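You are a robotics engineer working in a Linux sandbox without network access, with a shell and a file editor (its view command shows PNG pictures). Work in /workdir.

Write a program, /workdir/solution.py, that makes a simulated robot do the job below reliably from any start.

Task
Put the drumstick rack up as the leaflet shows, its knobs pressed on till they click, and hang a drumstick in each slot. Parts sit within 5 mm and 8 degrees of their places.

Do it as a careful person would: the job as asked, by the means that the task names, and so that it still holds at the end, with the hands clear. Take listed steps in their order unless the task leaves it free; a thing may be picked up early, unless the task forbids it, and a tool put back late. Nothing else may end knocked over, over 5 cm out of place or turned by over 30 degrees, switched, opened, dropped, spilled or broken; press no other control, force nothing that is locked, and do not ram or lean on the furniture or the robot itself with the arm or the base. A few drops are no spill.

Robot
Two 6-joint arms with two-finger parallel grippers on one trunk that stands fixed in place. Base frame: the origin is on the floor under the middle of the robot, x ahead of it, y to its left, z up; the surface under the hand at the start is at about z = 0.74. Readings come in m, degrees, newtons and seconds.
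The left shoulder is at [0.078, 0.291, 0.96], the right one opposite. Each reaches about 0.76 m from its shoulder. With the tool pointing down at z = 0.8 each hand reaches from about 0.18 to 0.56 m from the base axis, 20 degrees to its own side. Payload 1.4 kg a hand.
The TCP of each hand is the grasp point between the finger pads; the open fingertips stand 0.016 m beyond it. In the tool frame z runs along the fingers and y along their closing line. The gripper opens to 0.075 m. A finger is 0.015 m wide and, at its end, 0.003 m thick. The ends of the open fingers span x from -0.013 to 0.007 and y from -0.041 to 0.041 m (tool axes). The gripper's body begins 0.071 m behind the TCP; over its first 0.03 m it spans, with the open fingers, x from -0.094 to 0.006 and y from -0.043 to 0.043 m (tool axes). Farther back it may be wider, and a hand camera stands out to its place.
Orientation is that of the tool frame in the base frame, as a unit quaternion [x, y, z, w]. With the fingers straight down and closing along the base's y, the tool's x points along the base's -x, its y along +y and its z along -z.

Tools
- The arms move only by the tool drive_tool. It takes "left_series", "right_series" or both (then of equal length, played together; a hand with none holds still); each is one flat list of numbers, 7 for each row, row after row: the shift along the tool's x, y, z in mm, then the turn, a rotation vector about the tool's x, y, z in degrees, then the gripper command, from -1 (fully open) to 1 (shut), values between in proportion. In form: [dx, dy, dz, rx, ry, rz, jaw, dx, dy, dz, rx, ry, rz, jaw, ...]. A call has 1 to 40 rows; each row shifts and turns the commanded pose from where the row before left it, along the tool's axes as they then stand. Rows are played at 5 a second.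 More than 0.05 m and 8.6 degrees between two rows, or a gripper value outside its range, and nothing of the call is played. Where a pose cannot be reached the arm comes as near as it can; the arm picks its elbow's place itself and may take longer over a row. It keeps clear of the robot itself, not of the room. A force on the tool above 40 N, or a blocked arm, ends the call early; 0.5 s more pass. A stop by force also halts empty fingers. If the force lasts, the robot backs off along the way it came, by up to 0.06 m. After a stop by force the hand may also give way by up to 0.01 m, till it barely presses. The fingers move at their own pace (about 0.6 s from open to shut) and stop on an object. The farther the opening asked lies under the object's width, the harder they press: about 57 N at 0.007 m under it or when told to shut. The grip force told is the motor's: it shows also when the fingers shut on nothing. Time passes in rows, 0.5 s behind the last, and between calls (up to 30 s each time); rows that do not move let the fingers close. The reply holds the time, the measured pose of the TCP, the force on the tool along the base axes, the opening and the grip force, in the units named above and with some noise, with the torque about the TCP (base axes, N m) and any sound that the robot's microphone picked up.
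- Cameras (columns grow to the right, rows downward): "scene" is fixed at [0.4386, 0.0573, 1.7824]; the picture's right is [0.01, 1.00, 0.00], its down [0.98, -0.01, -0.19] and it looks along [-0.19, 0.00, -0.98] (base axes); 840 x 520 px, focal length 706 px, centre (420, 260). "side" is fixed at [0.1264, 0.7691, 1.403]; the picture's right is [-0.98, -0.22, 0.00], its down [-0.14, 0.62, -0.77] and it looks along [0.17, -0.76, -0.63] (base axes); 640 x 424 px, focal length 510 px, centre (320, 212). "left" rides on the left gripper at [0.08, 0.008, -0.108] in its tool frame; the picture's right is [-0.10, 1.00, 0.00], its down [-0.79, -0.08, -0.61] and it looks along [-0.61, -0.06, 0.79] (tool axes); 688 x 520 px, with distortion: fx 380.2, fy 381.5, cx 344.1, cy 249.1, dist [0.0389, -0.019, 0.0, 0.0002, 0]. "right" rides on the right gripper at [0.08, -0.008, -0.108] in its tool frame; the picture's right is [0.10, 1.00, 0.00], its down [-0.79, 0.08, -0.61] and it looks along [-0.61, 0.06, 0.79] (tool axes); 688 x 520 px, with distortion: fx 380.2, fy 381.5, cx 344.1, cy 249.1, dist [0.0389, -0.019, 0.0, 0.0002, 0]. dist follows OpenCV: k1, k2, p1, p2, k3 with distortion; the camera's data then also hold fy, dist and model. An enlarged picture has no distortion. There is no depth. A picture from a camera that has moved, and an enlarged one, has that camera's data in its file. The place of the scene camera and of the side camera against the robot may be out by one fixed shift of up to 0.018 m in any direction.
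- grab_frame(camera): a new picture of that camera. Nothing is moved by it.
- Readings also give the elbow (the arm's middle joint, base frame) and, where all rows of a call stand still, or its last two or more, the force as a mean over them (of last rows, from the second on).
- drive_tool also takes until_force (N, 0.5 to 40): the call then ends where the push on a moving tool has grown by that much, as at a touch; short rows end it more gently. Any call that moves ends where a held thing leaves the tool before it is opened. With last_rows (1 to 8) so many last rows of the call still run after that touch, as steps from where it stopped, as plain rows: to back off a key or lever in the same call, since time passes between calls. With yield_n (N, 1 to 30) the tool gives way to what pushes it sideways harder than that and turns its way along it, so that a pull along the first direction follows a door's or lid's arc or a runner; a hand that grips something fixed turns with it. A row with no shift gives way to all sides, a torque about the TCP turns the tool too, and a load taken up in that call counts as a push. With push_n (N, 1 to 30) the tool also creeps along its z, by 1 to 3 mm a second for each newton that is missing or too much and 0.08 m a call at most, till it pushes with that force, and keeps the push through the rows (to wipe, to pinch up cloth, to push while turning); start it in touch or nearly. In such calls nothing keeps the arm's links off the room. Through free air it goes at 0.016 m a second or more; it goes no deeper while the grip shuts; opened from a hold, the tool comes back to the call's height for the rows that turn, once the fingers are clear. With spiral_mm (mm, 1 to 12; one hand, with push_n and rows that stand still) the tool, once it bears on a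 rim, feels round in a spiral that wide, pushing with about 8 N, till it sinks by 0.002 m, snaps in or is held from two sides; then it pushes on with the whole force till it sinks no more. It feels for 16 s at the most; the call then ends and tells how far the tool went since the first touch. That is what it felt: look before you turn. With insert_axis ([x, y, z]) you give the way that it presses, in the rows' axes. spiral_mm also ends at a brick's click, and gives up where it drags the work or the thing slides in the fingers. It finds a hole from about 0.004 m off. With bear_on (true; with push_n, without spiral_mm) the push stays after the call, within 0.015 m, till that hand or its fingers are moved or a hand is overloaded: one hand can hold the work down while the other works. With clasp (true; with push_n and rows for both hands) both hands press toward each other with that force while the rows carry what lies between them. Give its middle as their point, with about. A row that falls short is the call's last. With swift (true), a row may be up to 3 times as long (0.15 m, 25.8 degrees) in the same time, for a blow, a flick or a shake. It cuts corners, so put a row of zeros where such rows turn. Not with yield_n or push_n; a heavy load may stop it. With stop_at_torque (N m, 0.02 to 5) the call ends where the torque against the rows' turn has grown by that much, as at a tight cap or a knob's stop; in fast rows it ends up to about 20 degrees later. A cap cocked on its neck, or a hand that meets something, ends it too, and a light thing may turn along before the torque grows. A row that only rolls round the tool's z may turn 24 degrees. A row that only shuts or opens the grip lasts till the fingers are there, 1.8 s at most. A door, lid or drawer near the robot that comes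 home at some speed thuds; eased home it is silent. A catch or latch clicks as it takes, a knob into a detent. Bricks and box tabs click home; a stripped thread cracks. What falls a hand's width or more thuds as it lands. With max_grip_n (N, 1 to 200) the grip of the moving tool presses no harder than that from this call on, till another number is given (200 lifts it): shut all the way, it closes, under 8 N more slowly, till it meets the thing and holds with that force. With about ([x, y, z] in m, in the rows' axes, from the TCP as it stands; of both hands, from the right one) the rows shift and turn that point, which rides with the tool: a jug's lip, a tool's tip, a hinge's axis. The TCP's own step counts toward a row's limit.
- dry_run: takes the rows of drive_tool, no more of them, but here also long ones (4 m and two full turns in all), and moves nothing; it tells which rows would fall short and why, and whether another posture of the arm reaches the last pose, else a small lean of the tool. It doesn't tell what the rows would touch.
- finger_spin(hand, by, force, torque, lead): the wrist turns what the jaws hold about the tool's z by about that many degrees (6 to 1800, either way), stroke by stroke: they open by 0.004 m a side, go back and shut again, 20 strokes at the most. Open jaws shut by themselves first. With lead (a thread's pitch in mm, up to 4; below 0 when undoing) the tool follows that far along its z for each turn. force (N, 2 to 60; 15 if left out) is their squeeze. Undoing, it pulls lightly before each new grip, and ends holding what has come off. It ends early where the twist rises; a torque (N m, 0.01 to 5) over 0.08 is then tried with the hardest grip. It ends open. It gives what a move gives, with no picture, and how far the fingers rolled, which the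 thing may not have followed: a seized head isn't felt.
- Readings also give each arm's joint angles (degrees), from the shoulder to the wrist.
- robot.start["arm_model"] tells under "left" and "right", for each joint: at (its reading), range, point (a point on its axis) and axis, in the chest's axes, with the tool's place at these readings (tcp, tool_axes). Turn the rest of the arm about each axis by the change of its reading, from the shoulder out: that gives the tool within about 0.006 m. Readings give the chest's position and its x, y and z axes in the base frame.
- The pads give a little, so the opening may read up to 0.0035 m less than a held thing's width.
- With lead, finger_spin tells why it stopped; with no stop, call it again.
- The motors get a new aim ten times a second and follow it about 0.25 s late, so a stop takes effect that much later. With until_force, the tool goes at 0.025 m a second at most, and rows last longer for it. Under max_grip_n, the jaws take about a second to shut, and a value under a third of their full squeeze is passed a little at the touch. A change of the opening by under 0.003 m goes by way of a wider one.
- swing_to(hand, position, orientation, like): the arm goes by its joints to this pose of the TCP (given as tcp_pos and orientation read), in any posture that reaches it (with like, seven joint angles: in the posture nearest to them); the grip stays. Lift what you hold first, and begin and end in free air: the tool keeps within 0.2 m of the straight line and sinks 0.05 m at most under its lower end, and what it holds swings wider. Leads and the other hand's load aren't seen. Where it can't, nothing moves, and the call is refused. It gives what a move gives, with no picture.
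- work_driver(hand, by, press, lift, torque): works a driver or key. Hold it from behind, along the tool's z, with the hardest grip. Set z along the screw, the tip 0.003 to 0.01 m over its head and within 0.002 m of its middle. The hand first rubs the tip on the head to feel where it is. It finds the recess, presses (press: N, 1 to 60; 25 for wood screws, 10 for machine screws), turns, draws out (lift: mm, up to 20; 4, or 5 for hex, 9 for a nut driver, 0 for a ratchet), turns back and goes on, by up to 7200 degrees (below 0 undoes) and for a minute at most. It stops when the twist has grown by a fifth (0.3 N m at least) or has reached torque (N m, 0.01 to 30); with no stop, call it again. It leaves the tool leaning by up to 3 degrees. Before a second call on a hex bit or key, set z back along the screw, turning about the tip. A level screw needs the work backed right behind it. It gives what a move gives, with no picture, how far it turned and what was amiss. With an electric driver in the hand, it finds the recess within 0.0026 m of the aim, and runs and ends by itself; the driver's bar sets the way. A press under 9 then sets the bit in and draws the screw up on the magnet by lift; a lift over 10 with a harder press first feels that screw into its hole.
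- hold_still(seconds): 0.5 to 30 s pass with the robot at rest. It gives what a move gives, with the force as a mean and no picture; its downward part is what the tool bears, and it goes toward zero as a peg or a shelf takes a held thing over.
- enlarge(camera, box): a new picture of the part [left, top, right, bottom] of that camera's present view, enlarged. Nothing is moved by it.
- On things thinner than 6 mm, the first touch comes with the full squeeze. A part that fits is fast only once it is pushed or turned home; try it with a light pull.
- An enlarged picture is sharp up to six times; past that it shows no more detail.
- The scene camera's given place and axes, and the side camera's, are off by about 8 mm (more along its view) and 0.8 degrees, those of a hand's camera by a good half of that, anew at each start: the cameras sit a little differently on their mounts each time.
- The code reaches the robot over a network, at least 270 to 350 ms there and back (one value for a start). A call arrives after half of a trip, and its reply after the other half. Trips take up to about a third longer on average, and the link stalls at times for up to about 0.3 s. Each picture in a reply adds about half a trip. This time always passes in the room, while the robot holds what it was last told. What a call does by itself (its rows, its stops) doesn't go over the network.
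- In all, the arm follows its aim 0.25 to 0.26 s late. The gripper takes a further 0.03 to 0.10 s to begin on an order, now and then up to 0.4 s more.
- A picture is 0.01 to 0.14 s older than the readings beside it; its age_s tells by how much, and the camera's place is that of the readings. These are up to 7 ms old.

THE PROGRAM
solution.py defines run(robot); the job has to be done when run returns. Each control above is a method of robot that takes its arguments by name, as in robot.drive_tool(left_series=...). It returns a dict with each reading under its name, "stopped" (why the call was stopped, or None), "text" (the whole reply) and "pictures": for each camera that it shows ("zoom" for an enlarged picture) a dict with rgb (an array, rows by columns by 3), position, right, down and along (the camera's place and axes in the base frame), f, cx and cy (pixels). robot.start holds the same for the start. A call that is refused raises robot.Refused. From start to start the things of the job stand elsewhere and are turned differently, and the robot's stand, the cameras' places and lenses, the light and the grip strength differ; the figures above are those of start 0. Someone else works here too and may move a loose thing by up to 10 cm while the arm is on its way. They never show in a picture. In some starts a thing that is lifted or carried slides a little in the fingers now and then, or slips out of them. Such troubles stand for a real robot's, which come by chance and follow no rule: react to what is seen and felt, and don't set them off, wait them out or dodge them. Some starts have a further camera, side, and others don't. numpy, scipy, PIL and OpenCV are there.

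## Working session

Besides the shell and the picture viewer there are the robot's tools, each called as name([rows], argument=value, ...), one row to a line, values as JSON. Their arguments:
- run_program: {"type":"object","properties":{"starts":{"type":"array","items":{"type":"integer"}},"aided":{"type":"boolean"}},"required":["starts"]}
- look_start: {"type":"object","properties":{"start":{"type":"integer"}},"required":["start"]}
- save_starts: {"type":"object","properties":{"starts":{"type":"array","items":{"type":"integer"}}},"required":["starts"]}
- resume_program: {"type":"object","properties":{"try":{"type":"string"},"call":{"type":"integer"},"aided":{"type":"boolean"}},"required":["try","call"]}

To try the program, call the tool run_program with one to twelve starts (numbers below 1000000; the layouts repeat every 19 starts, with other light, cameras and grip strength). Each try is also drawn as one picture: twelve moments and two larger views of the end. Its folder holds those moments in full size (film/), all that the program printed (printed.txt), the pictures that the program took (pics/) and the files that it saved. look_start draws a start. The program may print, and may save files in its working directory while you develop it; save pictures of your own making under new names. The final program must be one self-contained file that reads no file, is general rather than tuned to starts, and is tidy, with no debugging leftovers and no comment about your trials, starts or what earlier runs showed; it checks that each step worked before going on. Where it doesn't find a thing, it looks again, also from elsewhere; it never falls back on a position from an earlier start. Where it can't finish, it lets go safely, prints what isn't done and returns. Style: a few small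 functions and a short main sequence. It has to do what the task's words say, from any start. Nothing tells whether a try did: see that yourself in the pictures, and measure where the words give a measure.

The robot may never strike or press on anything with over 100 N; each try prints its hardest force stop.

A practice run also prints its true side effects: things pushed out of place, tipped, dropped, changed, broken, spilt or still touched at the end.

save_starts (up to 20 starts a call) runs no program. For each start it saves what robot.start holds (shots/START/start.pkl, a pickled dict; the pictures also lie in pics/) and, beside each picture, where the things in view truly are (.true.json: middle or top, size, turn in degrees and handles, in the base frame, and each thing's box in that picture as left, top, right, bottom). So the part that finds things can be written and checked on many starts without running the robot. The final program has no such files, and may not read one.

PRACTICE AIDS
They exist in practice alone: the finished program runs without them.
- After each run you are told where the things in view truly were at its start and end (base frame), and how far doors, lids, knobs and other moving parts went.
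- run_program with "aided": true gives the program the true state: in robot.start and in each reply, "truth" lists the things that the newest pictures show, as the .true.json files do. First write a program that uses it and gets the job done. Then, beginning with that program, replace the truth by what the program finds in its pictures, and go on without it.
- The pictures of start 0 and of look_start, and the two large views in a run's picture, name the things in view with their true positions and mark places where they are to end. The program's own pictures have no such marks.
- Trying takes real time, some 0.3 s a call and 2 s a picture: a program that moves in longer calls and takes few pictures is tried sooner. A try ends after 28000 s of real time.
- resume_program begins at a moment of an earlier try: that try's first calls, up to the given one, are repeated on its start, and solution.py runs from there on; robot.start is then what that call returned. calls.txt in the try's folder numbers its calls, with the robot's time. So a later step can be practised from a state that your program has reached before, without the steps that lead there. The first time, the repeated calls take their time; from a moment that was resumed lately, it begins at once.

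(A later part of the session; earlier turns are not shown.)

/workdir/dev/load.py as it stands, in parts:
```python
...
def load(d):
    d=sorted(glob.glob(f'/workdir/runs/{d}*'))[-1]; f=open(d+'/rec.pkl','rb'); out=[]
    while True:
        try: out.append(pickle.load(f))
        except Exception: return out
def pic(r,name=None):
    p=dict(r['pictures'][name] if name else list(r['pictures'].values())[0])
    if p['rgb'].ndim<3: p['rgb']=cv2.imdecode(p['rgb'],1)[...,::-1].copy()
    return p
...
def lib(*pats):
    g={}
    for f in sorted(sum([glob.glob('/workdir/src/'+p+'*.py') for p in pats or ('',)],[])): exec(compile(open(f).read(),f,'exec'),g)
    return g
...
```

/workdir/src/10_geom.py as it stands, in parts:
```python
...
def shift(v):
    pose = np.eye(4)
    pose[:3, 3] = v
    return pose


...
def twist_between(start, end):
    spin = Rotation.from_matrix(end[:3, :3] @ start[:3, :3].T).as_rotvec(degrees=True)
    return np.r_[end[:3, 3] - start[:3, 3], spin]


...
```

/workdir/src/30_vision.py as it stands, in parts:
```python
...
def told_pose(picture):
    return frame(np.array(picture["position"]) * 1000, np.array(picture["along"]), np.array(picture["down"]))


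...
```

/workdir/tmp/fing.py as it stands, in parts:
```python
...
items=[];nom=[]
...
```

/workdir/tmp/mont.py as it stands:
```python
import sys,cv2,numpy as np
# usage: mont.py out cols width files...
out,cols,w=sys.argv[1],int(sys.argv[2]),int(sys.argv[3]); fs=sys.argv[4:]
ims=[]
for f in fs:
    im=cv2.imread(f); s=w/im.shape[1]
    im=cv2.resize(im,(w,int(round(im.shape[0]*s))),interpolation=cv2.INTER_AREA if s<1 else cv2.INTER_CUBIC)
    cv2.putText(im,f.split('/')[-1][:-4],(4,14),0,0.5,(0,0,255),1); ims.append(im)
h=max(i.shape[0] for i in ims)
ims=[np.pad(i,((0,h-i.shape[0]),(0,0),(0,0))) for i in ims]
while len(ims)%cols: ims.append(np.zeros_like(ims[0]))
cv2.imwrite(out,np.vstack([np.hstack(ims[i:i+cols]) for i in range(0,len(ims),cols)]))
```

```bash
cd /workdir; cat src/20_shapes.py src/30_vision.py
```

```text
# ---------------------------------------------------------------- shapes

class Solid:
    """A closed surface over a stack of counter-clockwise rings; slack is its outline's doubt."""

    def __init__(self, rings, colour, slack=0.3, hides=True):
        self.a = np.array(rings, float)
        self.b = np.roll(self.a, -1, axis=1)
        self.colour, self.slack, self.hides = colour, slack, hides
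        self.quads = np.stack([self.a[:-1], self.b[:-1], self.b[1:], self.a[1:]], axis=2)
        self.normals = np.cross(self.b[1:] - self.a[:-1], self.a[1:] - self.b[:-1])

    def cloud(self):
        """Points on the rings, for judging clearances; sparse on the robot's bulky parts."""
        gap = 5 if self.colour else 18
        points = np.vstack([np.linspace(a, b, int(norm(b - a) / gap) + 2)
                            for a, b in zip(self.a.reshape(-1, 3), self.b.reshape(-1, 3))])
        return points[np.unique((points / gap).round(), axis=0, return_index=True)[1]]

    def facing(self, eye):
        """Which faces an eye sees: the lower cap, each band of quads, the upper cap."""
        sides = ((eye - self.a[:-1]) * self.normals).sum(-1) > 0
        return np.vstack([eye[2] < self.a[0, :, 2], sides, eye[2] > self.a[-1, :, 2]]).astype(int)

    def outline(self, eye):
        """The silhouette's segments, running counter-clockwise as the eye sees them."""
        front = self.facing(eye)
        sense = np.r_[np.diff(front, axis=0).ravel(), (np.roll(front, 1, axis=1) - front)[1:-1].ravel()]
        segments = np.stack([np.vstack([*self.a, *self.a[:-1]]), np.vstack([*self.b, *self.a[1:]])], axis=1)
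        return np.concatenate([segments[sense > 0], segments[sense < 0, ::-1]])


def refined(rows, step=14):
    """The rows of a profile with more put between, at most step apart in the first column."""
    rows = np.array(rows, float)
    parts = [np.linspace(a, b, int((b[0] - a[0]) // step) + 1, endpoint=False) for a, b in zip(rows, rows[1:])]
    return np.vstack(parts + [rows[-1:]])


def lathe(profile, colour, centre=(0, 0), sides=28, **options):
    """A turned solid from rows (z, radius) or (z, radius along x, radius along y)."""
    t = np.linspace(0, 2 * np.pi, sides, endpoint=False)
    return Solid([np.c_[centre[0] + row[1] * np.cos(t), centre[1] + row[-1] * np.sin(t), row[0] + 0 * t]
                  for row in refined(profile)], colour, **options)


def prism(corners, low, high, colour, **options):
    return Solid([[(x, y, z) for x, y in corners] for z in (low, high)], colour, **options)


def block(rows, colour=None, **options):
    """A solid from rectangular sections (z, x from, x to, y from, y to)."""
    return Solid([[(a, c, z), (b, c, z), (b, d, z), (a, d, z)] for z, a, b, c, d in refined(rows)],
                 colour, **options)


def rounded_rectangle(half_x, half_y, radius):
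    corners = enumerate([(1, 1), (-1, 1), (-1, -1), (1, -1)])
    return [(sx * (half_x - radius) + radius * np.cos(t), sy * (half_y - radius) + radius * np.sin(t))
            for k, (sx, sy) in corners for t in np.linspace(k, k + 1, 5) * np.pi / 2]


BOARD_TOP = 754
POST_Y = (-150, 150)
SLOT_Y = (-106, -53, 0, 53, 106)
SOCKET_FLOOR, SOCKET_TOP = 4, 34
POST_SHOULDER, POST_LENGTH = 140, 160
BAR_THICK, KNOB_HEIGHT = 9, 20


def bar_corners():
    notch = [(-23.8, 13), (-16.7, 8.95), (9, 8.95), (9, -8.95), (-16.7, -8.95), (-23.8, -13)]
    slots = [(x, y + slot) for slot in SLOT_Y[::-1] for x, y in notch]
    return [(-23.8, -167.7), (23.8, -167.7), (23.8, 167.7), (-23.8, 167.7)] + slots


# The board's origin is on its top, a drumstick's in its knuckle, other parts' on their underside.
SHAPES = {
    "board": [prism(rounded_rectangle(149.6, 439.4, 1), -14, -1.8, "yellow", slack=1.0, hides=False)],
    "tray": [prism(rounded_rectangle(140.2, 115.2, 14.5), 12.7, 12.8, "steel", slack=1.5, hides=False)],
    "pan": [prism(rounded_rectangle(60, 172.2, 12), 14.9, 15, "steel", slack=1.0, hides=False)]
    + [lathe([(3.6, 11.7), (SOCKET_TOP, 11.7)], "steel", (0, y)) for y in POST_Y]
    + [lathe([(32.5, 6.2), (32.6, 6.2)], "bore", (0, y), hides=False) for y in POST_Y],
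    "post": [lathe([(0, 5), (1, 6), (POST_SHOULDER, 6), (POST_SHOULDER, 4), (157.5, 4), (POST_LENGTH, 2.5)],
                   "steel")],
    "bar": [prism(bar_corners(), 0, BAR_THICK, "red")],
    "knob": [lathe([(0, 11), (16, 11), (KNOB_HEIGHT, 7)], "black")],
    "drumstick": [lathe([(-116.7, 3.3, 4), (-115.5, 7.9, 9.5), (-112.5, 12, 14.5), (-107.5, 15, 18),
                         (-94.5, 18.4, 22.2), (-80.5, 19, 22.8), (-59, 15.8, 19), (-36, 8.8, 10.5),
                         (-24.5, 5.7, 6.8), (-18.5, 5.3, 6.3), (-8, 5.5, 6.5), (-6.5, 7.5, 7.5), (-4, 12, 12),
                         (4, 11.8, 11.8), (7.5, 9.3, 9.3), (9, 7, 7), (9.5, 5, 5)], "skin", slack=0.5)],
    "upper arm": [block([(-35, -36, 36, -45, 45), (300, -36, 36, -45, 45)])],
    "forearm": [block([(25, a, a + 70, -42, 42), (95, a, a + 70, -42, 42)]) for a in range(0, 280, 70)],
    "wrist": [block([(-32, -32, 40, -38, 38), (30, -32, 106, -38, 38), (92, 0, 106, -32, 32)])],
    "palm": [block([(-87, -94, 7, -43, 43), (-63, -94, 7, -43, 43)]),
             lathe([(-200, 31), (-87, 31)], None, (-44, 0), sides=10),
             block([(-124, -15, 75, -15, 15), (-114, -15, 75, -15, 15)]),
             block([(-133, 73, 103, -21, 21), (-103, 73, 103, -21, 21)])],
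}
FINGER = [(-64, -93, 7.5, 2.5, 23.6), (-54.2, -93, 7.5, 2.5, 24), (-44, -66.5, 7.3, 2.5, 20.15),
          (-31, -48.5, 7.1, 2.4, 14.9), (-11.6, -30.5, 6.9, 0.9, 7.05), (15, -7, 6.5, 0, 2.6), (16, -4, 4.7, 0, 1.6)]


class Body:
    """Something with a pose: a part, a piece of an arm or a camera."""

    def __init__(self, kind, pose, solids=None):
        self.kind, self.pose, self.solids = kind, pose, solids or SHAPES.get(kind, [])

    def point(self, x=0, y=0, z=0):
        return apply(self.pose, [x, y, z])

    @property
    def axis(self):
        return self.pose[:3, 2]

    def cloud(self):
        return apply(self.pose, np.vstack([solid.cloud for solid in self.solids]))


@functools.cache
def gripper_solids(opening):
    half = opening / 2
    return [block([(z, a, b, half + c, half + d) for z, a, b, c, d in FINGER], "black"),
            block([(z, a, b, -half - d, -half - c) for z, a, b, c, d in FINGER], "black"), *SHAPES["palm"]]


# ---------------------------------------------------------------- pictures

def ramp(value, low, high):
    return np.clip((value - low) / (high - low), 0, 1)


def likeness(rgb, colour):
    """From 0 to 1, how much these pixels look like the named material."""
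    r, g, b = np.moveaxis(rgb, -1, 0)
    total = r + g + b + 15
    red, yellow = (r - g) / total, (g - b) / total
    if colour == "yellow":
        return ramp(yellow, 0.12, 0.19) * ramp(red, 0.25, 0.18)
    if colour == "red":
        return ramp(red - yellow, 0.10, 0.20)
    if colour == "skin":
        return ramp(red + yellow, 0.06, 0.10) * ramp(yellow, 0.19, 0.15) * ramp(red - yellow, 0.25, 0.18) * ramp(total, 110, 170)
    if colour == "black":
        return ramp(total, 330, 240) * ramp(np.abs(r - b), 45, 25)
    return ramp(yellow, 0.24, 0.14) * ramp(red, 0.14, 0.08)


def sample(image, pixels):
    """Interpolated values at an array of pixel places."""
    places = np.float32(pixels).reshape(len(pixels), -1, 2)
    values = cv2.remap(image, places, None, cv2.INTER_LINEAR, borderMode=cv2.BORDER_REPLICATE)
    return values.reshape(pixels.shape[:-1] + image.shape[2:])


def told_pose(picture):
    return frame(np.array(picture["position"]) * 1000, np.array(picture["along"]), np.array(picture["down"]))


class View:
    """An undistorted picture with its camera, and the robot's parts that stood in the way."""

    def __init__(self, picture, camera, screens=()):
        self.camera, self.screens, self.f = camera, list(screens), picture["f"]
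        self.centre = np.array([picture["cx"], picture["cy"]]) - 0.5
        rgb = np.ascontiguousarray(picture["rgb"])
        self.size = np.array(rgb.shape[1::-1])
        if "dist" in picture:
            lens, ideal = (np.array([[self.f, 0, self.centre[0]], [0, fy, self.centre[1]], [0, 0, 1]])
                           for fy in (picture["fy"], self.f))
            maps = cv2.initUndistortRectifyMap(lens, np.array(picture["dist"], float), None, ideal,
                                               rgb.shape[1::-1], cv2.CV_32FC1)
            rgb = cv2.remap(rgb, *maps, cv2.INTER_CUBIC, borderMode=cv2.BORDER_REPLICATE)
        self.rgb = cv2.GaussianBlur(np.float32(rgb), (0, 0), 0.7)

    def project(self, points):
        local = apply(inv(self.camera.pose), points)
        return self.centre + self.f * local[..., :2] / np.maximum(local[..., 2:], 1), local[..., 2]

    def rays(self, pixels):
        flat = (np.asarray(pixels) - self.centre) / self.f
        return np.concatenate([flat, np.ones_like(flat[..., :1])], -1) @ self.camera.pose[:3, :3].T

    def on_plane(self, pixels, height):
        eye, rays = self.camera.point(), self.rays(pixels)
        return eye + rays * (height - eye[2]) / np.minimum(rays[..., 2:], -1e-3)

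    def holds(self, pixels, border=5):
        return ((pixels > border) & (pixels < self.size - 1 - border)).all(-1)

    def depths(self, bodies):
        """A rough depth picture of the bodies and the screens, drawn from far to near."""
        faces = []
        for body in [*bodies, *self.screens]:
            eye = apply(inv(body.pose), self.camera.point())
            for solid in (s for s in body.solids if s.hides):
                front = solid.facing(eye) > 0
                for group in (solid.quads[front[1:-1]], solid.a[[0, -1]][front[[0, -1], 0]]):
                    pixels, depth = self.project(apply(body.pose, group))
                    ahead = (depth > 25).all(1)
                    faces += zip(depth[ahead].mean(1), np.int32(pixels[ahead].round()))
        image = np.full(self.size[::-1], 1e5, np.float32)
        for depth, corners in sorted(faces, key=lambda face: -face[0]):
            cv2.fillPoly(image, [corners], float(depth))
        return image

    def contour(self, body, solid, step=5):
        """Points along a solid's silhouette: in space, in the picture, outward normals, depths."""
        ends = apply(body.pose, solid.outline(apply(inv(body.pose), self.camera.point())))
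        far = np.maximum(norm(ends - self.camera.point(), axis=2).mean(1), 50)
        across = norm(np.cross(ends[:, 1] - ends[:, 0], unit(ends.mean(1) - self.camera.point())), axis=1)
        run = np.r_[0, np.cumsum(across * self.f / far + 1e-6)]
        step = max(step, run[-1] / 600)
        place = np.interp(np.arange(step / 2, run[-1], step), run, np.arange(len(run)))
        start, end = ends[place.astype(int)].transpose(1, 0, 2)
        points = start + (end - start) * (place % 1)[:, None]
        pixels, depth = self.project(points)
        along = unit(self.project(points + 0.1 * unit(end - start))[0] - pixels)
        keep = self.holds(pixels) & (depth > 25)
        return points[keep], pixels[keep], np.c_[-along[keep, 1], along[keep, 0]], depth[keep]

    def nearest_edges(self, pixels, normals, colour, reach):
        """How far along each normal the best edge of that material lies, and how clear it is."""
        steps = np.arange(-int(2 * reach) - 4, int(2 * reach) + 5)
        line = pixels[:, None] + steps[:, None] * normals[:, None]
        sideways = 1.5 * normals[:, None, ::-1] * [1, -1]
        profile = sum(sample(self.rgb, line + k * sideways) for k in (-1, 0, 1)) / 3
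        change = (profile[:, 2:] - profile[:, :-2])[:, 1:-1]
        grey = change.mean(-1)
        strength = np.sqrt(grey ** 2 + 2 * ((change - grey[..., None]) ** 2).sum(-1))
        like = likeness(profile, colour)
        clear = strength / (strength + 20) * like[:, :-4] * (1 - 0.6 * like[:, 4:]) * (strength > 4)
        if colour in ("black", "bore"):
            clear *= grey > 0
        before, here, after = strength[:, :-2], strength[:, 1:-1], strength[:, 2:]
        clear, steps = clear[:, 1:-1] * (here >= before) * (here > after), steps[3:-3]
        best = np.arange(len(pixels)), np.argmax(clear * np.exp(-0.5 * (steps / reach) ** 2), axis=1)
        fine = 0.5 * (after - before)[best] / np.maximum((2 * here - before - after)[best], 1e-3)
        return steps[best[1]] + np.clip(fine, -0.5, 0.5), clear[best]


def edge_terms(view, body, depths, reach):
    """For a body's visible outline: points, pixel gradients, offsets to the edges, weights, hits."""
    terms = [(np.zeros((0, 3)), np.zeros((0, 3)), [], [], [])]
    for solid in (s for s in body.solids if s.colour):
        points, pixels, normals, depth = view.contour(body, solid)
        if len(points):
            outside = np.int32((pixels + 3 * normals).round())
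            seen = depths[outside[:, 1], outside[:, 0]] > depth - 8
            offsets, clear = view.nearest_edges(pixels, normals, solid.colour, reach)
            sigma = np.hypot(0.5, solid.slack * view.f / depth)
            weights = clear / sigma ** 2 / (1 + offsets ** 2 / (sigma ** 2 + reach ** 2 / 4)) ** 2
            local = np.c_[normals * view.f, -((pixels - view.centre) * normals).sum(1)] / depth[:, None]
            hits = (clear > 0.08) & (np.abs(offsets) < 0.6 + 1.5 * sigma)
            terms.append([t[seen] for t in (points, local @ view.camera.pose[:3, :3].T, offsets, weights, hits)])
    return [np.concatenate(t) for t in zip(*terms)]


class Fit:
    """Moves the free bodies and cameras, given with their covariances, till the outlines match."""

    def __init__(self, views, bodies, free, others=(), reaches=(8, 5, 3, 2, 1.5, 1.5)):
        self.views, self.bodies, self.others = views, bodies, list(others)
        self.part = {body: slice(6 * k, 6 * k + 6) for k, body in enumerate(free)}
        before = {body: body.pose for body in free}
        prior = inv(block_diag(*free.values()))
        for reach in reaches:
            self.measure(reach)
            back = np.concatenate([twist_between(body.pose, before[body]) for body in free])
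            self.covariance = inv(self.information + prior)
            step = self.covariance @ (self.pull + prior @ back)
            for body, part in self.part.items():
                body.pose = nudged(body.pose, step[part])

    def measure(self, reach):
        count = 6 * len(self.part)
        self.information, self.pull, self.hits = np.zeros((count, count)), np.zeros(count), {}
        for view in self.views:
            depths = view.depths({*self.bodies, *self.others})
            for body in self.bodies:
                points, gradients, offsets, weights, self.hits[view, body] = edge_terms(view, body, depths, reach)
                rows = np.zeros((len(points), count))
                for mover, sign in ((body, 1), (view.camera, -1)):
                    if mover in self.part:
                        arms = np.radians(np.cross(points - mover.point(), gradients))
                        rows[:, self.part[mover]] = sign * np.c_[gradients, arms]
                self.information += rows.T @ (rows * weights[:, None])
                self.pull += rows.T @ (weights * offsets)

    def match(self, body, view=None):
        """The share of a body's visible outline that lies on edges; low if little is visible."""
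        hits = np.concatenate([self.hits[v, body] for v in ([view] if view else self.views)])
        return hits.sum() / (len(hits) + 3)


def search_camera(view, bodies, covariance):
    """Brings a poorly known camera near enough for a fit, by the colours beside the outlines."""
    random = np.random.default_rng(0)
    free = cv2.erode(np.float32(view.depths([]) > 1e4), np.ones((9, 9)))
    for gap in (14, 11, 8, 6, 4, 3):
        twists = random.multivariate_normal(np.zeros(6), covariance, 1500)
        axes = Rotation.from_rotvec(twists[:, 3:], degrees=True).as_matrix() @ view.camera.pose[:3, :3]
        score = np.zeros(len(twists))
        for body in bodies:
            colour = body.solids[0].colour
            points, _, normals, _ = view.contour(body, body.solids[0], 12)
            if len(points):
                like = likeness(view.rgb, "yellow" if colour == "steel" else colour) - 0.5
                like = cv2.GaussianBlur(free * (-like if colour == "steel" else like), (0, 0), 0.6 * gap)
                local = (points - view.camera.point() - twists[:, None, :3]) @ axes
                pixels = view.centre + view.f * local[..., :2] / local[..., 2:]
                score += (sample(like, pixels - gap * normals) - sample(like, pixels + gap * normals)).sum(1)
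        best = twists[np.argsort(score)[-40:]]
        view.camera.pose = nudged(view.camera.pose, best[-10:].mean(0))
        covariance = 1.2 * np.cov(best.T) + 0.05 * covariance


def edge_field(image):
    """Edge directions as doubled angles, weighted by a saturating edge strength."""
    dx, dy = (cv2.Sobel(image, cv2.CV_32F, k, 1 - k).reshape(*image.shape[:2], -1) for k in (1, 0))
    power = (dx * dx + dy * dy).mean(-1, keepdims=True)
    return np.dstack([(dx * dx - dy * dy).mean(-1), (2 * dx * dy).mean(-1)]) / (power + 30 ** 2)


def stencil(body, scale):
    """What edge_field and the colour map show around a body seen from above, as a kernel."""
    half = int(norm(body.cloud()[:, :2], axis=1).max() / scale) + 6
    mask = np.zeros((8 * half + 4,) * 2, np.uint8)
    for face in [*body.solids[0].quads.reshape(-1, 4, 3), body.solids[0].a[0]]:
        cv2.fillPoly(mask, [np.int32(4 * (apply(body.pose, face)[:, :2] / scale + half) + 2)], 255)
    mask = cv2.GaussianBlur(cv2.resize(np.float32(mask), None, fx=0.25, fy=0.25, interpolation=cv2.INTER_AREA),
                            (0, 0), 0.6)
    edges = edge_field(mask / 15)
    inside = mask / 255
    around = cv2.dilate(inside, np.ones((7, 7))) - inside
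    return np.dstack([edges / norm(edges, axis=2).sum(), 0.5 * inside / inside.sum() - 0.25 * around / around.sum()])


def spot(view, kind, rest, area, yaws, scale=2.0):
    """Likely poses, best first, of a thing that rests as given, anywhere in the area."""
    middle = np.array([0, 0, np.mean(Body(kind, rest).cloud()[:, 2])])
    xs, ys = (np.arange(low, high, scale) for low, high in area)
    grid = np.dstack(np.meshgrid(xs, ys) + (np.zeros((len(ys), len(xs))),)) + middle
    pixels, depth = view.project(grid)
    seen = view.holds(pixels) & (depth > 30) & (sample(cv2.erode(view.depths([]), np.ones((5, 5))), pixels) > 9e4)
    flat = sample(view.rgb, pixels)
    like = likeness(flat, SHAPES[kind][0].colour)
    field = np.float32(np.dstack([edge_field(flat) * seen[..., None], np.where(seen, like, 0.4)]))
    best, best_yaw = np.full(seen.shape, -1, np.float32), np.zeros(seen.shape)
    for yaw in yaws:
        kernel = stencil(Body(kind, turn(Z * yaw) @ rest), scale)
        score = sum(cv2.filter2D(field[..., k], -1, kernel[..., k], borderType=cv2.BORDER_CONSTANT) for k in range(3))
        best_yaw[score > best] = yaw
        best = np.maximum(best, score)
    peaks = np.argwhere(best == cv2.dilate(best, np.ones((11, 11))))
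    peaks = sorted(map(tuple, peaks), key=lambda peak: -best[peak])[:40]
    return [(best[peak], shift(grid[peak] - middle) @ turn(Z * best_yaw[peak]) @ rest) for peak in peaks]
```

```bash
cd /workdir; cat dev/rec.py dev/load.py; cat tmp/err.py; cat solution.py | head -150
```

```text
import pickle as _pickle, time as _time, traceback as _tb, cv2 as _cv2
_LOG=open('log.txt','w',buffering=1); _REC=open('rec.pkl','wb'); _N=[0,0.0]
np.set_printoptions(precision=2,suppress=True,linewidth=170)
def log(*a): print('[%d %.0fs]'%tuple(_N),*a,file=_LOG)
def note(kind,**k): _pickle.dump((kind,_N[0],k,None),_REC); _REC.flush()
def _pack(r):
    r=dict(r); r['pictures']={c:{**p,'rgb':_cv2.imencode('.jpg',p['rgb'][...,::-1],[_cv2.IMWRITE_JPEG_QUALITY,98,_cv2.IMWRITE_JPEG_SAMPLING_FACTOR,_cv2.IMWRITE_JPEG_SAMPLING_FACTOR_444])[1]} for c,p in r.get('pictures',{}).items()}
    return r
class _Rec:
    def __init__(s,robot):
        s._r=robot; s.start=robot.start; s.Refused=robot.Refused; s.spent={}
        _pickle.dump(('start',0,{},_pack(robot.start)),_REC)
    def __getattr__(s,name):
        def call(**k):
            t=_time.time(); _N[0]+=1
            r=getattr(s._r,name)(**k)
            a=s.spent.setdefault(name,[0,0]); a[0]+=1; a[1]=round(a[1]+_time.time()-t,1)
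            _N[1]=r.get('time_s',_N[1])
            _pickle.dump((name,_N[0],k,_pack(r)),_REC); _REC.flush()
            extra={a:b for a,b in r.items() if not a.startswith(('left_','right_','chest','left joints','right joints')) and a not in('text','time_s','pictures','truth') and b}
            if extra: log('   reply',name,extra)
            return r
        return call
_run=run
def run(robot):
    r=_Rec(robot); t=_time.time()
    try: _run(r)
    except Exception: log(_tb.format_exc()); raise
    finally: log('real %.0f s'%(_time.time()-t),r.spent,'cpu %.0f'%_time.process_time())
import pickle,cv2,numpy as np,glob
def load(d):
    d=sorted(glob.glob(f'/workdir/runs/{d}*'))[-1]; f=open(d+'/rec.pkl','rb'); out=[]
    while True:
        try: out.append(pickle.load(f))
        except Exception: return out
def pic(r,name=None):
    p=dict(r['pictures'][name] if name else list(r['pictures'].values())[0])
    if p['rgb'].ndim<3: p['rgb']=cv2.imdecode(p['rgb'],1)[...,::-1].copy()
    return p
def mont(ims,cols,out='/workdir/tmp/a.png',w=None):
    if w: ims=[cv2.resize(i,(w,round(i.shape[0]*w/i.shape[1])),interpolation=cv2.INTER_AREA if w<i.shape[1] else cv2.INTER_CUBIC) for i in ims]
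    H=max(i.shape[0] for i in ims);W=max(i.shape[1] for i in ims)
    ims=[np.pad(i,((0,H-i.shape[0]),(0,W-i.shape[1]),(0,0))) for i in ims]
    while len(ims)%cols: ims.append(np.zeros_like(ims[0]))
    cv2.imwrite(out,np.vstack([np.hstack(ims[i:i+cols]) for i in range(0,len(ims),cols)])[...,::-1])
def ortho(ps,O,U,V,ur,vr,s=5,grid=10):
    u,v=np.meshgrid(np.arange(ur[0]*s,ur[1]*s)/s,np.arange(vr[0]*s,vr[1]*s)/s)
    X=np.array(O)+u[...,None]*np.array(U)/1e3+v[...,None]*np.array(V)/1e3
    out=np.zeros(u.shape+(3,),np.uint8)
    for p in ps:
        d=X-p['position'];z=d@p['along']
        a=(p['cx']-.5+p['f']*(d@p['right'])/z).astype('f4');b=(p['cy']-.5+p['f']*(d@p['down'])/z).astype('f4')
        H,W=p['rgb'].shape[:2];ok=(a>0)&(a<W-1)&(b>0)&(b<H-1)
        out[ok]=cv2.remap(p['rgb'],a,b,cv2.INTER_CUBIC)[ok]
    g=out.copy()
    for t in range(-500,500,grid):
        x=int((t-ur[0])*s);y=int((t-vr[0])*s)
        cv2.line(g,(x,0),(x,9999),(0,255,255));cv2.line(g,(0,y),(9999,y),(0,255,255))
    out=cv2.addWeighted(out,.7,g,.3,0)
    for t in range(-500,500,grid):
        x=int((t-ur[0])*s);y=int((t-vr[0])*s)
        cv2.putText(out,str(t),(x+1,10),0,.35,(0,0,255));cv2.putText(out,str(t),(1,y-1),0,.35,(0,0,255))
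    return out
def lib(*pats):
    g={}
    for f in sorted(sum([glob.glob('/workdir/src/'+p+'*.py') for p in pats or ('',)],[])): exec(compile(open(f).read(),f,'exec'),g)
    return g
def overlay(view,bodies,k=1,others=(),crop=None):
    im=cv2.resize(np.clip(view.rgb,0,255).astype('u1'),None,fx=k,fy=k,interpolation=cv2.INTER_CUBIC)
    D=view.depths({*bodies,*others})
    for b in bodies:
        for s in b.solids:
            P,px,n,d=view.contour(b,s)
            if not len(P): continue
            o=np.int32((px+3*n).round()); seen=D[o[:,1],o[:,0]]>d-8
            off,cl=view.nearest_edges(px,n,s.colour,1.5)
            hit=(cl>.08)&(abs(off)<.6+1.5*np.hypot(.5,s.slack*view.f/d))
            for p,h in zip(px[seen],hit[seen]): cv2.circle(im,tuple(np.int32(((p+.5)*k-.5)*16)),16,(0,255,0) if h else (0,0,255),-1,cv2.LINE_AA,4)
    return im
np.set_printoptions(precision=2,suppress=True,linewidth=170)
import sys,time;sys.path.insert(0,'dev')
from shapefit import *
from scipy.optimize import least_squares
D=pickle.load(open('tmp/loc2.pkl','rb'))
AX=[Z,Y,Y,Y,Z,X]
def grav(h,q):
    def U(q):
        L=link_poses(h,q)
        return 9.81e-3*(1.3*apply(L[1],[0,0,130])[2]+1.0*apply(L[2],[120,0,55])[2]+.5*apply(L[3],[60,0,30])[2]+.4*L[4][2,3]+.7*apply(L[5],[75,0,0])[2])
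    return np.array([(U(q-e*.01)-U(q+e*.01))/np.radians(.02) for e in np.eye(6)])
for key in sorted({d[:2] for d in D}):
    rows=[d for d in D if d[:2]==key];h=key[1];Gs=[grav(h,d[3]) for d in rows]
    for name,sg in (('off',[3]*6+[.5]*3+[.3]*3+[.001]*12),('off+grav',[3]*6+[.5]*3+[.3]*3+[.001,.3,.3,1,1,.001]+[.001]*6),('all',[3]*6+[.5]*3+[.3]*3+[.001,.3,.3,1,1,.001]+[3]*3+[1]*3),('tool',[3]*6+[5]*3+[2]*3+[.001,.3,.3,1,1,.001]+[3]*3+[1]*3)):
        def E(t): return np.array([twist_between(nudged(np.eye(4)@shift([60,-300*SIDE[h],920]),t[18:24])@shift([-60,300*SIDE[h],-920])@link_poses(h,d[3]+t[:6]+t[12:18]*g)[-1]@nudged(d[4],t[6:12]),d[5]) for d,g in zip(rows,Gs)])
        Ws=[np.linalg.cholesky(inv(inv(d[6])*4+spread(.3,.3,.3,.07,.07,.07))).T for d in rows]
        r=least_squares(lambda t:np.r_[np.concatenate([W@e for W,e in zip(Ws,E(t))]),t/sg],np.zeros(24),x_scale=sg)
        print(key,name,'cost %.0f'%r.cost,'rms',np.sqrt((E(r.x)**2).mean(0)))
        if name in('tool',): print('   ',r.x)
print(np.c_[[d[3] for d in rows],E(r.x)])
import numpy as np
from scipy.spatial.transform import Rotation as Rot
def rot(axis,deg):
    a={'x':[1,0,0],'y':[0,1,0],'z':[0,0,1]}[axis] if isinstance(axis,str) else axis
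    a=np.array(a,float); return Rot.from_rotvec(a/np.linalg.norm(a)*np.radians(deg)).as_matrix()
DOWN=np.diag([-1.,1,-1])
def pose(R,p):
    T=np.eye(4);T[:3,:3]=R;T[:3,3]=p;return T
def tool(yaw=0,pitch=0,roll=0):
    return rot('z',yaw)@rot('y',-pitch)@DOWN@rot('z',roll)
LO=np.array([-148,-88,2,-88,2,-118.]);HI=np.array([173,118,175,88,178,118.])
def ik(hand,T):
    s=1 if hand=='right' else -1
    R=T[:3,:3]; W=T[:3,3]-0.1663*R[:,2]-0.044*R[:,0]-[0.06,-0.3*s,0.96]
    a=np.arctan2(W[1],W[0]); M=rot('z',-np.degrees(a))@R
    z=M[:,2]; pitch=np.arctan2(-z[2],z[0]); side=np.arcsin(np.clip(z[1],-1,1))
    N=(rot('y',np.degrees(pitch))@rot('z',np.degrees(side))).T@M
    roll=np.arctan2(N[2,1],N[1,1])
    r=np.hypot(W[0],W[1])-0.02-0.074*np.cos(pitch); h=W[2]+0.074*np.sin(pitch)
    L1,L2,off=0.264,np.hypot(0.245,0.06),np.arctan2(0.06,0.245)
    c=(r*r+h*h-L1*L1-L2*L2)/(2*L1*L2)
    if abs(c)>1: return None
    b=np.arccos(c); q2=np.arctan2(r,h)-np.arctan2(L2*np.sin(b),L1+L2*np.cos(b)); q3=b+off
    return np.degrees([s*a,q2,q3,pitch-(q2+q3-np.pi/2),np.pi/2-s*side,s*roll])
def fk(hand,q,all=False):
    s=1 if hand=='right' else -1
    T=pose(rot('z',s*q[0]),[0.06,-0.3*s,0.96]);out=[T]
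    for M in (pose(rot('y',q[1]),[0.02,0,0]),pose(rot('y',q[2]-90),[0,0,0.264]),pose(rot('y',q[3]),[0.245,0,0.06]),pose(rot('z',s*(90-q[4])),[0.074,0,0]),pose(rot('x',s*q[5]),[0,0,0]),pose(rot('y',90),[0.1663,0,-0.044])):
        T=T@M;out.append(T)
    return out if all else T
def margin(hand,T):
    q=ik(hand,T)
    return -99 if q is None else min((q-LO).min(),(HI-q).min(),q[2]-25)
def proj(p,X):
    d=np.array(X)-p['position']; z=d@p['along']
    return np.array([p['cx']+p['f']*(d@p['right'])/z,p['cy']+p['f']*(d@p['down'])/z])
def run(robot):
    def sw(h,p,R):
        T=pose(R,p)
        if margin(h,T)<1: log('skip',h,p,ik(h,T)); return False
        try: robot.swing_to(hand=h,position=list(p),orientation=[float(v) for v in Rot.from_matrix(R).as_quat()])
        except robot.Refused as e: log(e); return False
        robot.hold_still(seconds=0.5)
        return True
    def zoom(cam,X,k,p=None):
        p=p or robot.start['pictures'][cam]; c=proj(p,X); H,W=p['rgb'].shape[:2]; w,h=W//k,H//k
        l,t=int(np.clip(c[0]-w/2,0,W-w)),int(np.clip(c[1]-h/2,0,H-h))
        robot.enlarge(camera=cam,box=[l,t,int(l+w),int(t+h)]); log(cam,X,k)
    th=robot.start['truth']
    y0=[t for t in th if t['name']=='drip pan'][0]['centre'][1]
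    sw('left',[0.12,0.6,1.02],tool(60));sw('right',[0.25,-0.52,1.02],DOWN)
    robot.grab_frame(camera='scene');robot.grab_frame(camera='side')
    for t in th:
        c=np.array(t['centre'])
        if t['name'] in('slotted bar','drip pan'):
            for d in (-.12,0,.12): zoom('scene',c+[0,d,0],6); zoom('side',c+[0,d,0],5)
        elif t['name'] in ('rack post','post knob','chicken drumstick'): zoom('scene',c,5); zoom('side',c,5)
    zoom('scene',[.37,y0+.31,.76],2.5)
    zoom('scene',[.57,y0-.12,.8],6);zoom('scene',[.57,y0+.02,.8],6)
    sp=robot.start['pictures']['side']['position']
    h,s=('left',1) if sp[1]>0 else ('right',-1)
    P=np.array([.32,.3*s,1.0]); a=np.degrees(np.arctan2(*(P-sp)[1::-1]))
    for yaw in (a+90*s,a):
        for j in (-1,1):
            sw(h,P,tool(yaw)); robot.drive_tool(**{h+'_series':[0,0,0,0,0,0,j]*2})
            robot.grab_frame(camera='side'); zoom('side',P+[0,0,.06],2); zoom('side',P+[0,0,.02],4)
    if sw('left',[.42,y0+.02,.9],tool(0,15)):
        p=robot.grab_frame(camera='left')['pictures']['left']
        zoom('left',[.57,y0-.12,.8],3,p);zoom('left',[.57,y0+.02,.8],3,p)
    sw('left',[0.25,0.4,1.02],DOWN)

import pickle as _pickle, time as _time, traceback as _tb, cv2 as _cv2
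_LOG=open('log.txt','w',buffering=1); _REC=open('rec.pkl','wb'); _N=[0,0.0]
np.set_printoptions(precision=2,suppress=True,linewidth=170)
def log(*a): print('[%d %.0fs]'%tuple(_N),*a,file=_LOG)
def note(kind,**k): _pickle.dump((kind,_N[0],k,None),_REC); _REC.flush()
def _pack(r):
    r=dict(r); r['pictures']={c:{**p,'rgb':_cv2.imencode('.jpg',p['rgb'][...,::-1],[_cv2.IMWRITE_JPEG_QUALITY,98,_cv2.IMWRITE_JPEG_SAMPLING_FACTOR,_cv2.IMWRITE_JPEG_SAMPLING_FACTOR_444])[1]} for c,p in r.get('pictures',{}).items()}
    return r
class _Rec:
    def __init__(s,robot):
        s._r=robot; s.start=robot.start; s.Refused=robot.Refused; s.spent={}
        _pickle.dump(('start',0,{},_pack(robot.start)),_REC)
    def __getattr__(s,name):
        def call(**k):
            t=_time.time(); _N[0]+=1
            r=getattr(s._r,name)(**k)
            a=s.spent.setdefault(name,[0,0]); a[0]+=1; a[1]=round(a[1]+_time.time()-t,1)
            _N[1]=r.get('time_s',_N[1])
            _pickle.dump((name,_N[0],k,_pack(r)),_REC); _REC.flush()
            extra={a:b for a,b in r.items() if not a.startswith(('left_','right_','chest','left joints','right joints')) and a not in('text','time_s','pictures','truth') and b}
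            if extra: log('   reply',name,extra)
            return r
        return call
_run=run
def run(robot):
    r=_Rec(robot); t=_time.time()
    try: _run(r)
    except Exception: log(_tb.format_exc()); raise
    finally: log('real %.0f s'%(_time.time()-t),r.spent,'cpu %.0f'%_time.process_time())
```

View /workdir/start0/pics/000_scene.png

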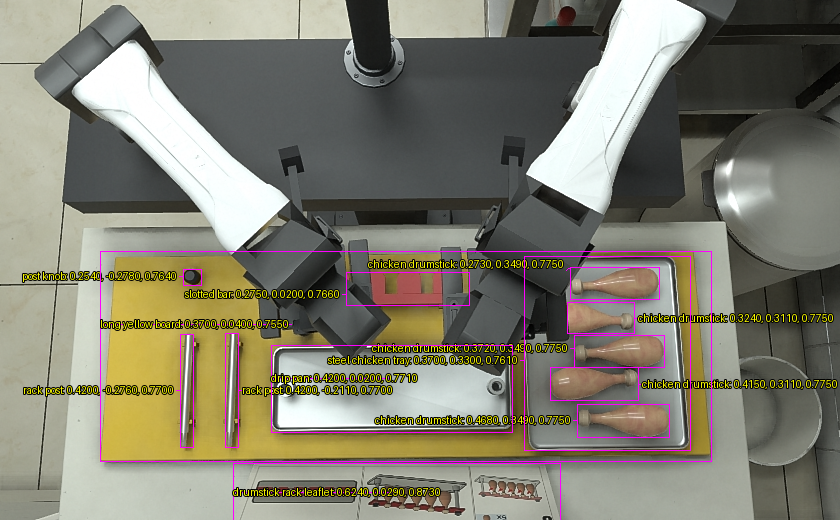

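View /workdir/start0/pics/000_side.png

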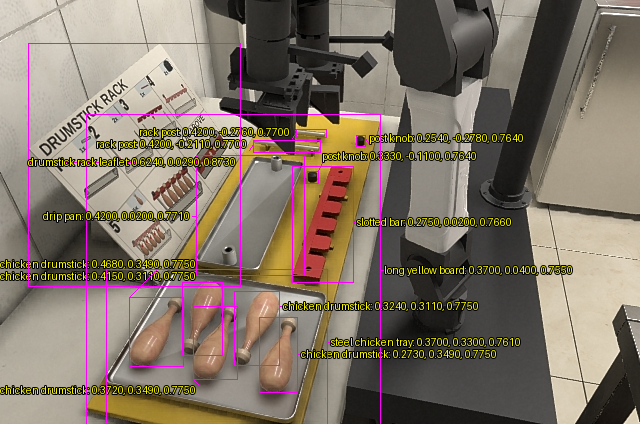

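```bash
cd /workdir; cat shots/0/pics/000_scene.true.json | head -c 3500; echo; cat tmp/loc2.py; cat tmp/fing.py; python -c "
import pickle
s=pickle.load(open('shots/0/start.pkl','rb'))
print({k:(v if k not in ('pictures','text','arm_model') else type(v)) for k,v in s.items()})
print({k:v for k,v in s['pictures']['left'].items() if k!='rgb'})
print({k:v for k,v in s['pictures']['scene'].items() if k!='rgb'})
"
```

```text
{"time_s": 0.0, "things": [{"name": "rack post", "centre": [0.42, -0.211, 0.77], "size": [0.012, 0.012, 0.16], "yaw": -90.0, "tilt": 90, "foot_top_z": [0.763, 0.777], "box": [225, 333, 238, 447]}, {"name": "rack post", "centre": [0.42, -0.276, 0.77], "size": [0.012, 0.012, 0.16], "yaw": -90.0, "tilt": 90, "foot_top_z": [0.763, 0.777], "box": [180, 334, 193, 447]}, {"name": "slotted bar", "centre": [0.275, 0.02, 0.766], "size": [0.336, 0.048, 0.009], "yaw": -90.0, "tilt": 0, "foot_top_z": [0.762, 0.771], "box": [346, 272, 469, 305]}, {"name": "chicken drumstick", "centre": [0.273, 0.349, 0.775], "size": [0.046, 0.038, 0.126], "yaw": 3.0, "tilt": 94, "foot_top_z": [0.751, 0.799], "box": [570, 267, 659, 299]}, {"name": "chicken drumstick", "centre": [0.324, 0.311, 0.775], "size": [0.046, 0.038, 0.126], "yaw": 176.0, "tilt": 94, "foot_top_z": [0.751, 0.799], "box": [567, 302, 634, 333]}, {"name": "chicken drumstick", "centre": [0.372, 0.349, 0.775], "size": [0.046, 0.038, 0.126], "yaw": 2.0, "tilt": 94, "foot_top_z": [0.751, 0.799], "box": [574, 335, 664, 367]}, {"name": "chicken drumstick", "centre": [0.415, 0.311, 0.775], "size": [0.046, 0.038, 0.126], "yaw": -175.0, "tilt": 94, "foot_top_z": [0.751, 0.799], "box": [550, 367, 638, 400]}, {"name": "chicken drumstick", "centre": [0.468, 0.349, 0.775], "size": [0.046, 0.038, 0.126], "yaw": -2.0, "tilt": 94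, "foot_top_z": [0.751, 0.799], "box": [577, 404, 669, 437]}, {"name": "post knob", "centre": [0.333, -0.11, 0.764], "size": [0.022, 0.022, 0.02], "yaw": 165.0, "tilt": 0, "foot_top_z": [0.754, 0.774]}, {"name": "post knob", "centre": [0.254, -0.278, 0.764], "size": [0.022, 0.022, 0.02], "yaw": -41.0, "tilt": 0, "foot_top_z": [0.754, 0.774], "box": [183, 269, 201, 285]}, {"name": "long yellow board", "centre": [0.37, 0.04, 0.755], "size": [0.88, 0.3, 0.031], "yaw": -90.0, "tilt": 0, "foot_top_z": [0.74, 0.771], "box": [100, 251, 711, 461]}, {"name": "drip pan", "centre": [0.42, 0.02, 0.771], "size": [0.345, 0.12, 0.034], "yaw": -90.0, "tilt": 0, "foot_top_z": [0.754, 0.788], "box": [271, 345, 512, 432]}, {"name": "steel chicken tray", "centre": [0.37, 0.33, 0.761], "size": [0.23, 0.28, 0.014], "yaw": -90.0, "tilt": 0, "foot_top_z": [0.754, 0.768], "box": [524, 256, 690, 450]}, {"name": "drumstick rack leaflet", "centre": [0.624, 0.029, 0.873], "size": [0.42, 0.193, 0.265], "yaw": -91.0, "tilt": 0, "foot_top_z": [0.74, 1.005], "box": [233, 463, 560, 520]}]}
import sys,time;sys.path.insert(0,'dev')
from shapefit import *
L=pickle.load(open('tmp/loc.pkl','rb'));items=[];meta=[]
for (run,h),rows in L.items():
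    R=load(run);D={n:r for k,n,a,r in R};s=D[0]
    p=pic(s,h);M=np.mean([inv(x[4])@x[2] for x in rows],0);M=frame(M[:3,3],M[:3,2],M[:3,1]);cam=Body('camera',M)
    print(h,M[:3,1:].T.round(4).tolist())
    Fit([View(p,cam)],[Body('finger+',shift(Y*37.5)),Body('finger-',shift(-Y*37.5))],{cam:spread(4,4,4,.3,.3,.3)},[Body('palm',np.eye(4))],(30,20,12,8,5,3,2,1.5,1.5));mount=cam.pose
    B=[Body('board',shift([370,40,754])),Body('pan',shift([420,20,754])),Body('tray',shift([370,330,754])),Body('bar',shift([275,20,762]))]+[Body('post',frame([340,y,770],X,Y)) for y in (-210,-275)]
    for n,q,told,fit,T,o in rows:
        cam=Body('camera',fit);v=View(pic(D[n]),cam);T=fit@inv(mount)
        v.screens=[Body('finger+',T@shift(Y*o)),Body('finger-',T@shift(-Y*o)),Body('palm',T)]
        items.append((v,B,[],{cam:(fit,spread(15,15,15,4,4,4))}));meta.append((run,h,n,joints_for(h,told@inv(M)),mount))
def make(t):
    notch = [(-24-t[15], 13), (-16.7, 8.9+t[16]), (9, 8.9+t[16]), (9, -8.9-t[16]), (-16.7, -8.9-t[16]), (-24-t[15], -13)]
    a,b=24+t[15],168+t[17]
    return {'board':[prism(rounded_rectangle(150+t[0],440+t[1],1),-14+t[2],t[3],'yellow',slack=1,hides=False)],
    'tray':[prism(rounded_rectangle(140+t[4],115+t[4],16+t[5]),13.9+t[6],14+t[6],'steel',slack=1,hides=False)],
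    'pan':[prism(rounded_rectangle(60+t[7],172.5+t[8],13+t[9]),11.9+t[10],12+t[10],'steel',slack=1,hides=False)]+[lathe([(3+t[11],11.8+t[12]),(34,11.8+t[12])],'steel',(0,y)) for y in POST_Y]+[lathe([(32.8+t[13],6.4+t[14]),(32.9+t[13],6.4+t[14])],'bore',(0,y),hides=False) for y in POST_Y],
    'bar':[prism([(-a,-b),(a,-b),(a,b),(-a,b)]+[(x, y + slot) for slot in SLOT_Y[::-1] for x, y in notch],t[18],9,'red')]}
th=np.zeros(19);S=make(th)
for it in items:
    for b in it[1]: b.solids=S.get(b.kind,b.solids)
    refit(*it,(3,2))
sub=[it for i,it in enumerate(items) if i%16<11]
for k in range(3):
    th,m=shape_step(sub,make,th,np.zeros(19),np.full(19,1.),reach=2);print(th,m)
    Fs=[refit(*it,(2,1.5)) for it in items]
pickle.dump([m+(it[0].camera.pose,F.information) for m,it,F in zip(meta,items,Fs)],open('tmp/loc2.pkl','wb'))
import sys,time;sys.path.insert(0,'dev')
from shapefit import *
items=[];nom=[]
for i in range(19):
    s=pickle.load(open(f'shots/{i}/start.pkl','rb'))
    for h in ('left','right'):
        p=s['pictures'][h];M=inv(rd(s,h))@told_pose(p);cam=Body('camera',M);v=View(p,cam)
        B=[Body('finger+',shift(Y*37.5)),Body('finger-',shift(-Y*37.5))]
        items.append((v,B,[],{cam:(M,spread(4,4,4,.3,.3,.3))}))
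        if i in(0,10): print(h,M[:3].round(4).tolist(),p['f'],p['fy'],p['cx'],p['cy'],p['dist'])
def make(t):
    F=[(-64+t[0],-94,6,2.5,24+t[1]),(-55+t[2],-94,6,2.5,24+t[3]),(-44,-68,5.8,1.8+t[4],20+t[5]),(-31,-50,5.6,.8+t[6],15+t[7]),(-13+t[8],-33.4+t[8],5.4,t[9],8+t[10]),(15,-7.4+t[11],5,0,2.4+t[12]),(16,-5.5,4+t[13],0,1.6+t[14])]
    make.F=F
    G['refined'].__defaults__=(100,)
    return {'finger+':[block(F,'black')],'finger-':[block([(z,a,b,-d,-c) for z,a,b,c,d in F],'black')]}
th=np.zeros(15);S=make(th)
for it in items:
    for b in it[1]: b.solids=S[b.kind]
    refit(*it,(30,20,12,8,5,3))
for k in range(6):
    th,m=shape_step(items,make,th,np.zeros(15),np.full(15,1.),reach=3 if k<2 else 1.5,keep=lambda v,b,s,P:v.project(P)[0][:,1]<390);print(th,m)
    Fs=[refit(*it,(3,2,1.5)) for it in items]
E=np.array([twist_between(it[3][it[0].camera][0],it[0].camera.pose) for it in items])
print(np.array(make.F));print(E[::2].mean(0),E[1::2].mean(0),E.std(0),np.abs(E).max(0));print(np.array([min(F.match(b) for b in F.bodies) for F in Fs]))
mont([overlay(it[0],it[1],2)[340:960] for it in items[20:22]],1)
{'stopped': None, 'text': <class 'str'>, 'time_s': 0.0, 'left_tcp_pos': [0.2954, 0.1537, 1.0297], 'left_orientation': [0.003, 1.0, 0.001, -0.002], 'left_wrist_force': [0.1, 0.8, -0.2], 'left_moment': [-0.01, 0.02, 0.0], 'left_opening': 0.075, 'left_grip_force': 0.0, 'left_joint angles': [27.6, 10.8, 0.0, 81.4, 88.1, 90.0, 27.4], 'left_elbow': [0.1221, 0.2681, 1.2191], 'right_tcp_pos': [0.2688, -0.0558, 0.9698], 'right_orientation': [-0.002, 1.0, 0.001, 0.004], 'right_wrist_force': [0.2, -0.3, 0.4], 'right_moment': [-0.01, -0.01, 0.0], 'right_opening': 0.075, 'right_grip_force': 0.0, 'right_joint angles': [44.1, 17.1, 0.0, 87.0, 75.5, 90.3, 43.9], 'right_elbow': [0.1301, -0.2321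, 1.2118], 'chest position': [-0.0001, -0.0, 0.9601], 'chest axes': [[1.0, 0.0, 0.0], [0.0, 1.0, 0.0], [0.0, 0.0, 1.0]], 'pictures': <class 'dict'>, 'arm_model': <class 'dict'>}
{'position': array([0.2163, 0.1617, 1.1376]), 'right': array([1.000e-01, 9.949e-01, 8.000e-04]), 'down': array([ 0.7884, -0.0797,  0.61  ]), 'along': array([ 0.607 , -0.0604, -0.7924]), 'f': 380.2, 'cx': 344.1, 'cy': 249.1, 'fy': 381.5, 'dist': array([ 0.0389, -0.019 ,  0.    ,  0.0002,  0.    ]), 'model': 'radial', 'age_s': 0.019}
{'position': array([0.4386, 0.0573, 1.7824]), 'right': array([0.0141, 0.9999, 0.    ]), 'down': array([ 0.9818, -0.0138, -0.1896]), 'along': array([-0.1895,  0.0027, -0.9819]), 'f': 706.0, 'cx': 420.0, 'cy': 260.0, 'age_s': 0.093}
```

```bash
cd /workdir; cat > tmp/t.py <<'E'
import sys;sys.path.insert(0,'dev')
from load import *
G=lib('1','2','3');globals().update(G)
def rd(r,h):
    T=shift(np.array(r[h+'_tcp_pos'])*1000);T[:3,:3]=Rotation.from_quat(r[h+'_orientation']).as_matrix();return T
R=load('006_start3')
for k,n,a,r in R[-6:]+R[5:8]:
    if r and r['pictures']:
        p=pic(r);print(k,a,{x:(y if x!='rgb' else y.shape) for x,y in p.items()})
R=load('003_start5');s=R[0][3];M={h:inv(rd(s,h))@told_pose(s['pictures'][h]) for h in SIDE}
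last=s;c=0
for k,n,a,r in R[1:]:
    if r is None: continue
    if k=='grab_frame' and a['camera'] in SIDE:
        h=a['camera'];c+=1
        if c<8: print(lk,twist_between(rd(last,h),told_pose(pic(r))@inv(M[h])))
    elif 'left_tcp_pos' in r: last=r;lk=k
R=load('004_start0');print([(k,n) for k,n,a,r in R][:60])
for (k,n,a,r),(k2,n2,a2,r2) in zip(R,R[1:]):
    if k2=='hold_still' and r and 'right_tcp_pos' in r: print(k,a2,twist_between(rd(r,'right'),rd(r2,'right')))
print([r['text'] for k,n,a,r in R if k=='drive_tool'][0])
E
python tmp/t.py; python tmp/mont.py tmp/a.png 3 560 shots/{14,15,16,17,18,8}/pics/000_scene.png $(ls shots/{14,15,16,17,18,8}/pics/000_side.png 2>/dev/null)
```

```text
grab_frame {'camera': 'left'} {'position': array([0.31, 0.05, 0.98]), 'right': array([0.1 , 0.99, 0.02]), 'down': array([ 0.6 , -0.08,  0.79]), 'along': array([ 0.79, -0.06, -0.61]), 'f': 380.2, 'cx': 344.1, 'cy': 249.1, 'fy': 381.5, 'dist': array([ 0.04, -0.02,  0.  ,  0.  ,  0.  ]), 'model': 'radial', 'age_s': 0.052, 'rgb': (520, 688, 3)}
enlarge {'camera': 'left', 'box': [80, 185, 309, 358]} {'position': array([0.31, 0.05, 0.98]), 'right': array([0.1 , 0.99, 0.02]), 'down': array([ 0.6 , -0.08,  0.79]), 'along': array([ 0.79, -0.06, -0.61]), 'f': 1140.8, 'cx': 787.3, 'cy': 191.4, 'age_s': 0.033, 'rgb': (516, 688, 3)}
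enlarge {'camera': 'left', 'box': [244, 173, 473, 346]} {'position': array([0.31, 0.05, 0.98]), 'right': array([0.1 , 0.99, 0.02]), 'down': array([ 0.6 , -0.08,  0.79]), 'along': array([ 0.79, -0.06, -0.61]), 'f': 1140.2, 'cx': 301.2, 'cy': 226.9, 'age_s': 0.025, 'rgb': (516, 688, 3)}
enlarge {'camera': 'scene', 'box': [247, 86, 415, 190]} {'position': array([0.33, 0.34, 1.78]), 'right': array([-0.99,  0.16,  0.  ]), 'down': array([ 0.15,  0.95, -0.27]), 'along': array([-0.04, -0.26, -0.96]), 'f': 2799.2, 'cx': 865.0, 'cy': 870.0, 'age_s': 0.038, 'rgb': (520, 840, 3)}
enlarge {'camera': 'side', 'box': [360, 280, 488, 364]} {'position': array([ 0.08, -0.83,  1.08]), 'right': array([ 0.95, -0.3 ,  0.  ]), 'down': array([-0.07, -0.22, -0.97]), 'along': array([ 0.29,  0.93, -0.23]), 'f': 2912.3, 'cx': -200.0, 'cy': -338.0, 'age_s': 0.052, 'rgb': (424, 640, 3)}
enlarge {'camera': 'scene', 'box': [243, 57, 411, 161]} {'position': array([0.33, 0.34, 1.78]), 'right': array([-0.99,  0.16,  0.  ]), 'down': array([ 0.15,  0.95, -0.27]), 'along': array([-0.04, -0.26, -0.96]), 'f': 2799.2, 'cx': 885.0, 'cy': 1015.0, 'age_s': 0.031, 'rgb': (520, 840, 3)}Traceback (most recent call last):
  File "/workdir/tmp/t.py", line 10, in <module>
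    R=load('003_start5');s=R[0][3];M={h:inv(rd(s,h))@told_pose(s['pictures'][h]) for h in SIDE}
  File "/workdir/dev/load.py", line 3, in load
    d=sorted(glob.glob(f'/workdir/runs/{d}*'))[-1]; f=open(d+'/rec.pkl','rb'); out=[]
                                                      ~~~~^^^^^^^^^^^^^^^^^^^
FileNotFoundError: [Errno 2] No such file or directory: '/workdir/runs/003_start5/rec.pkl'
```

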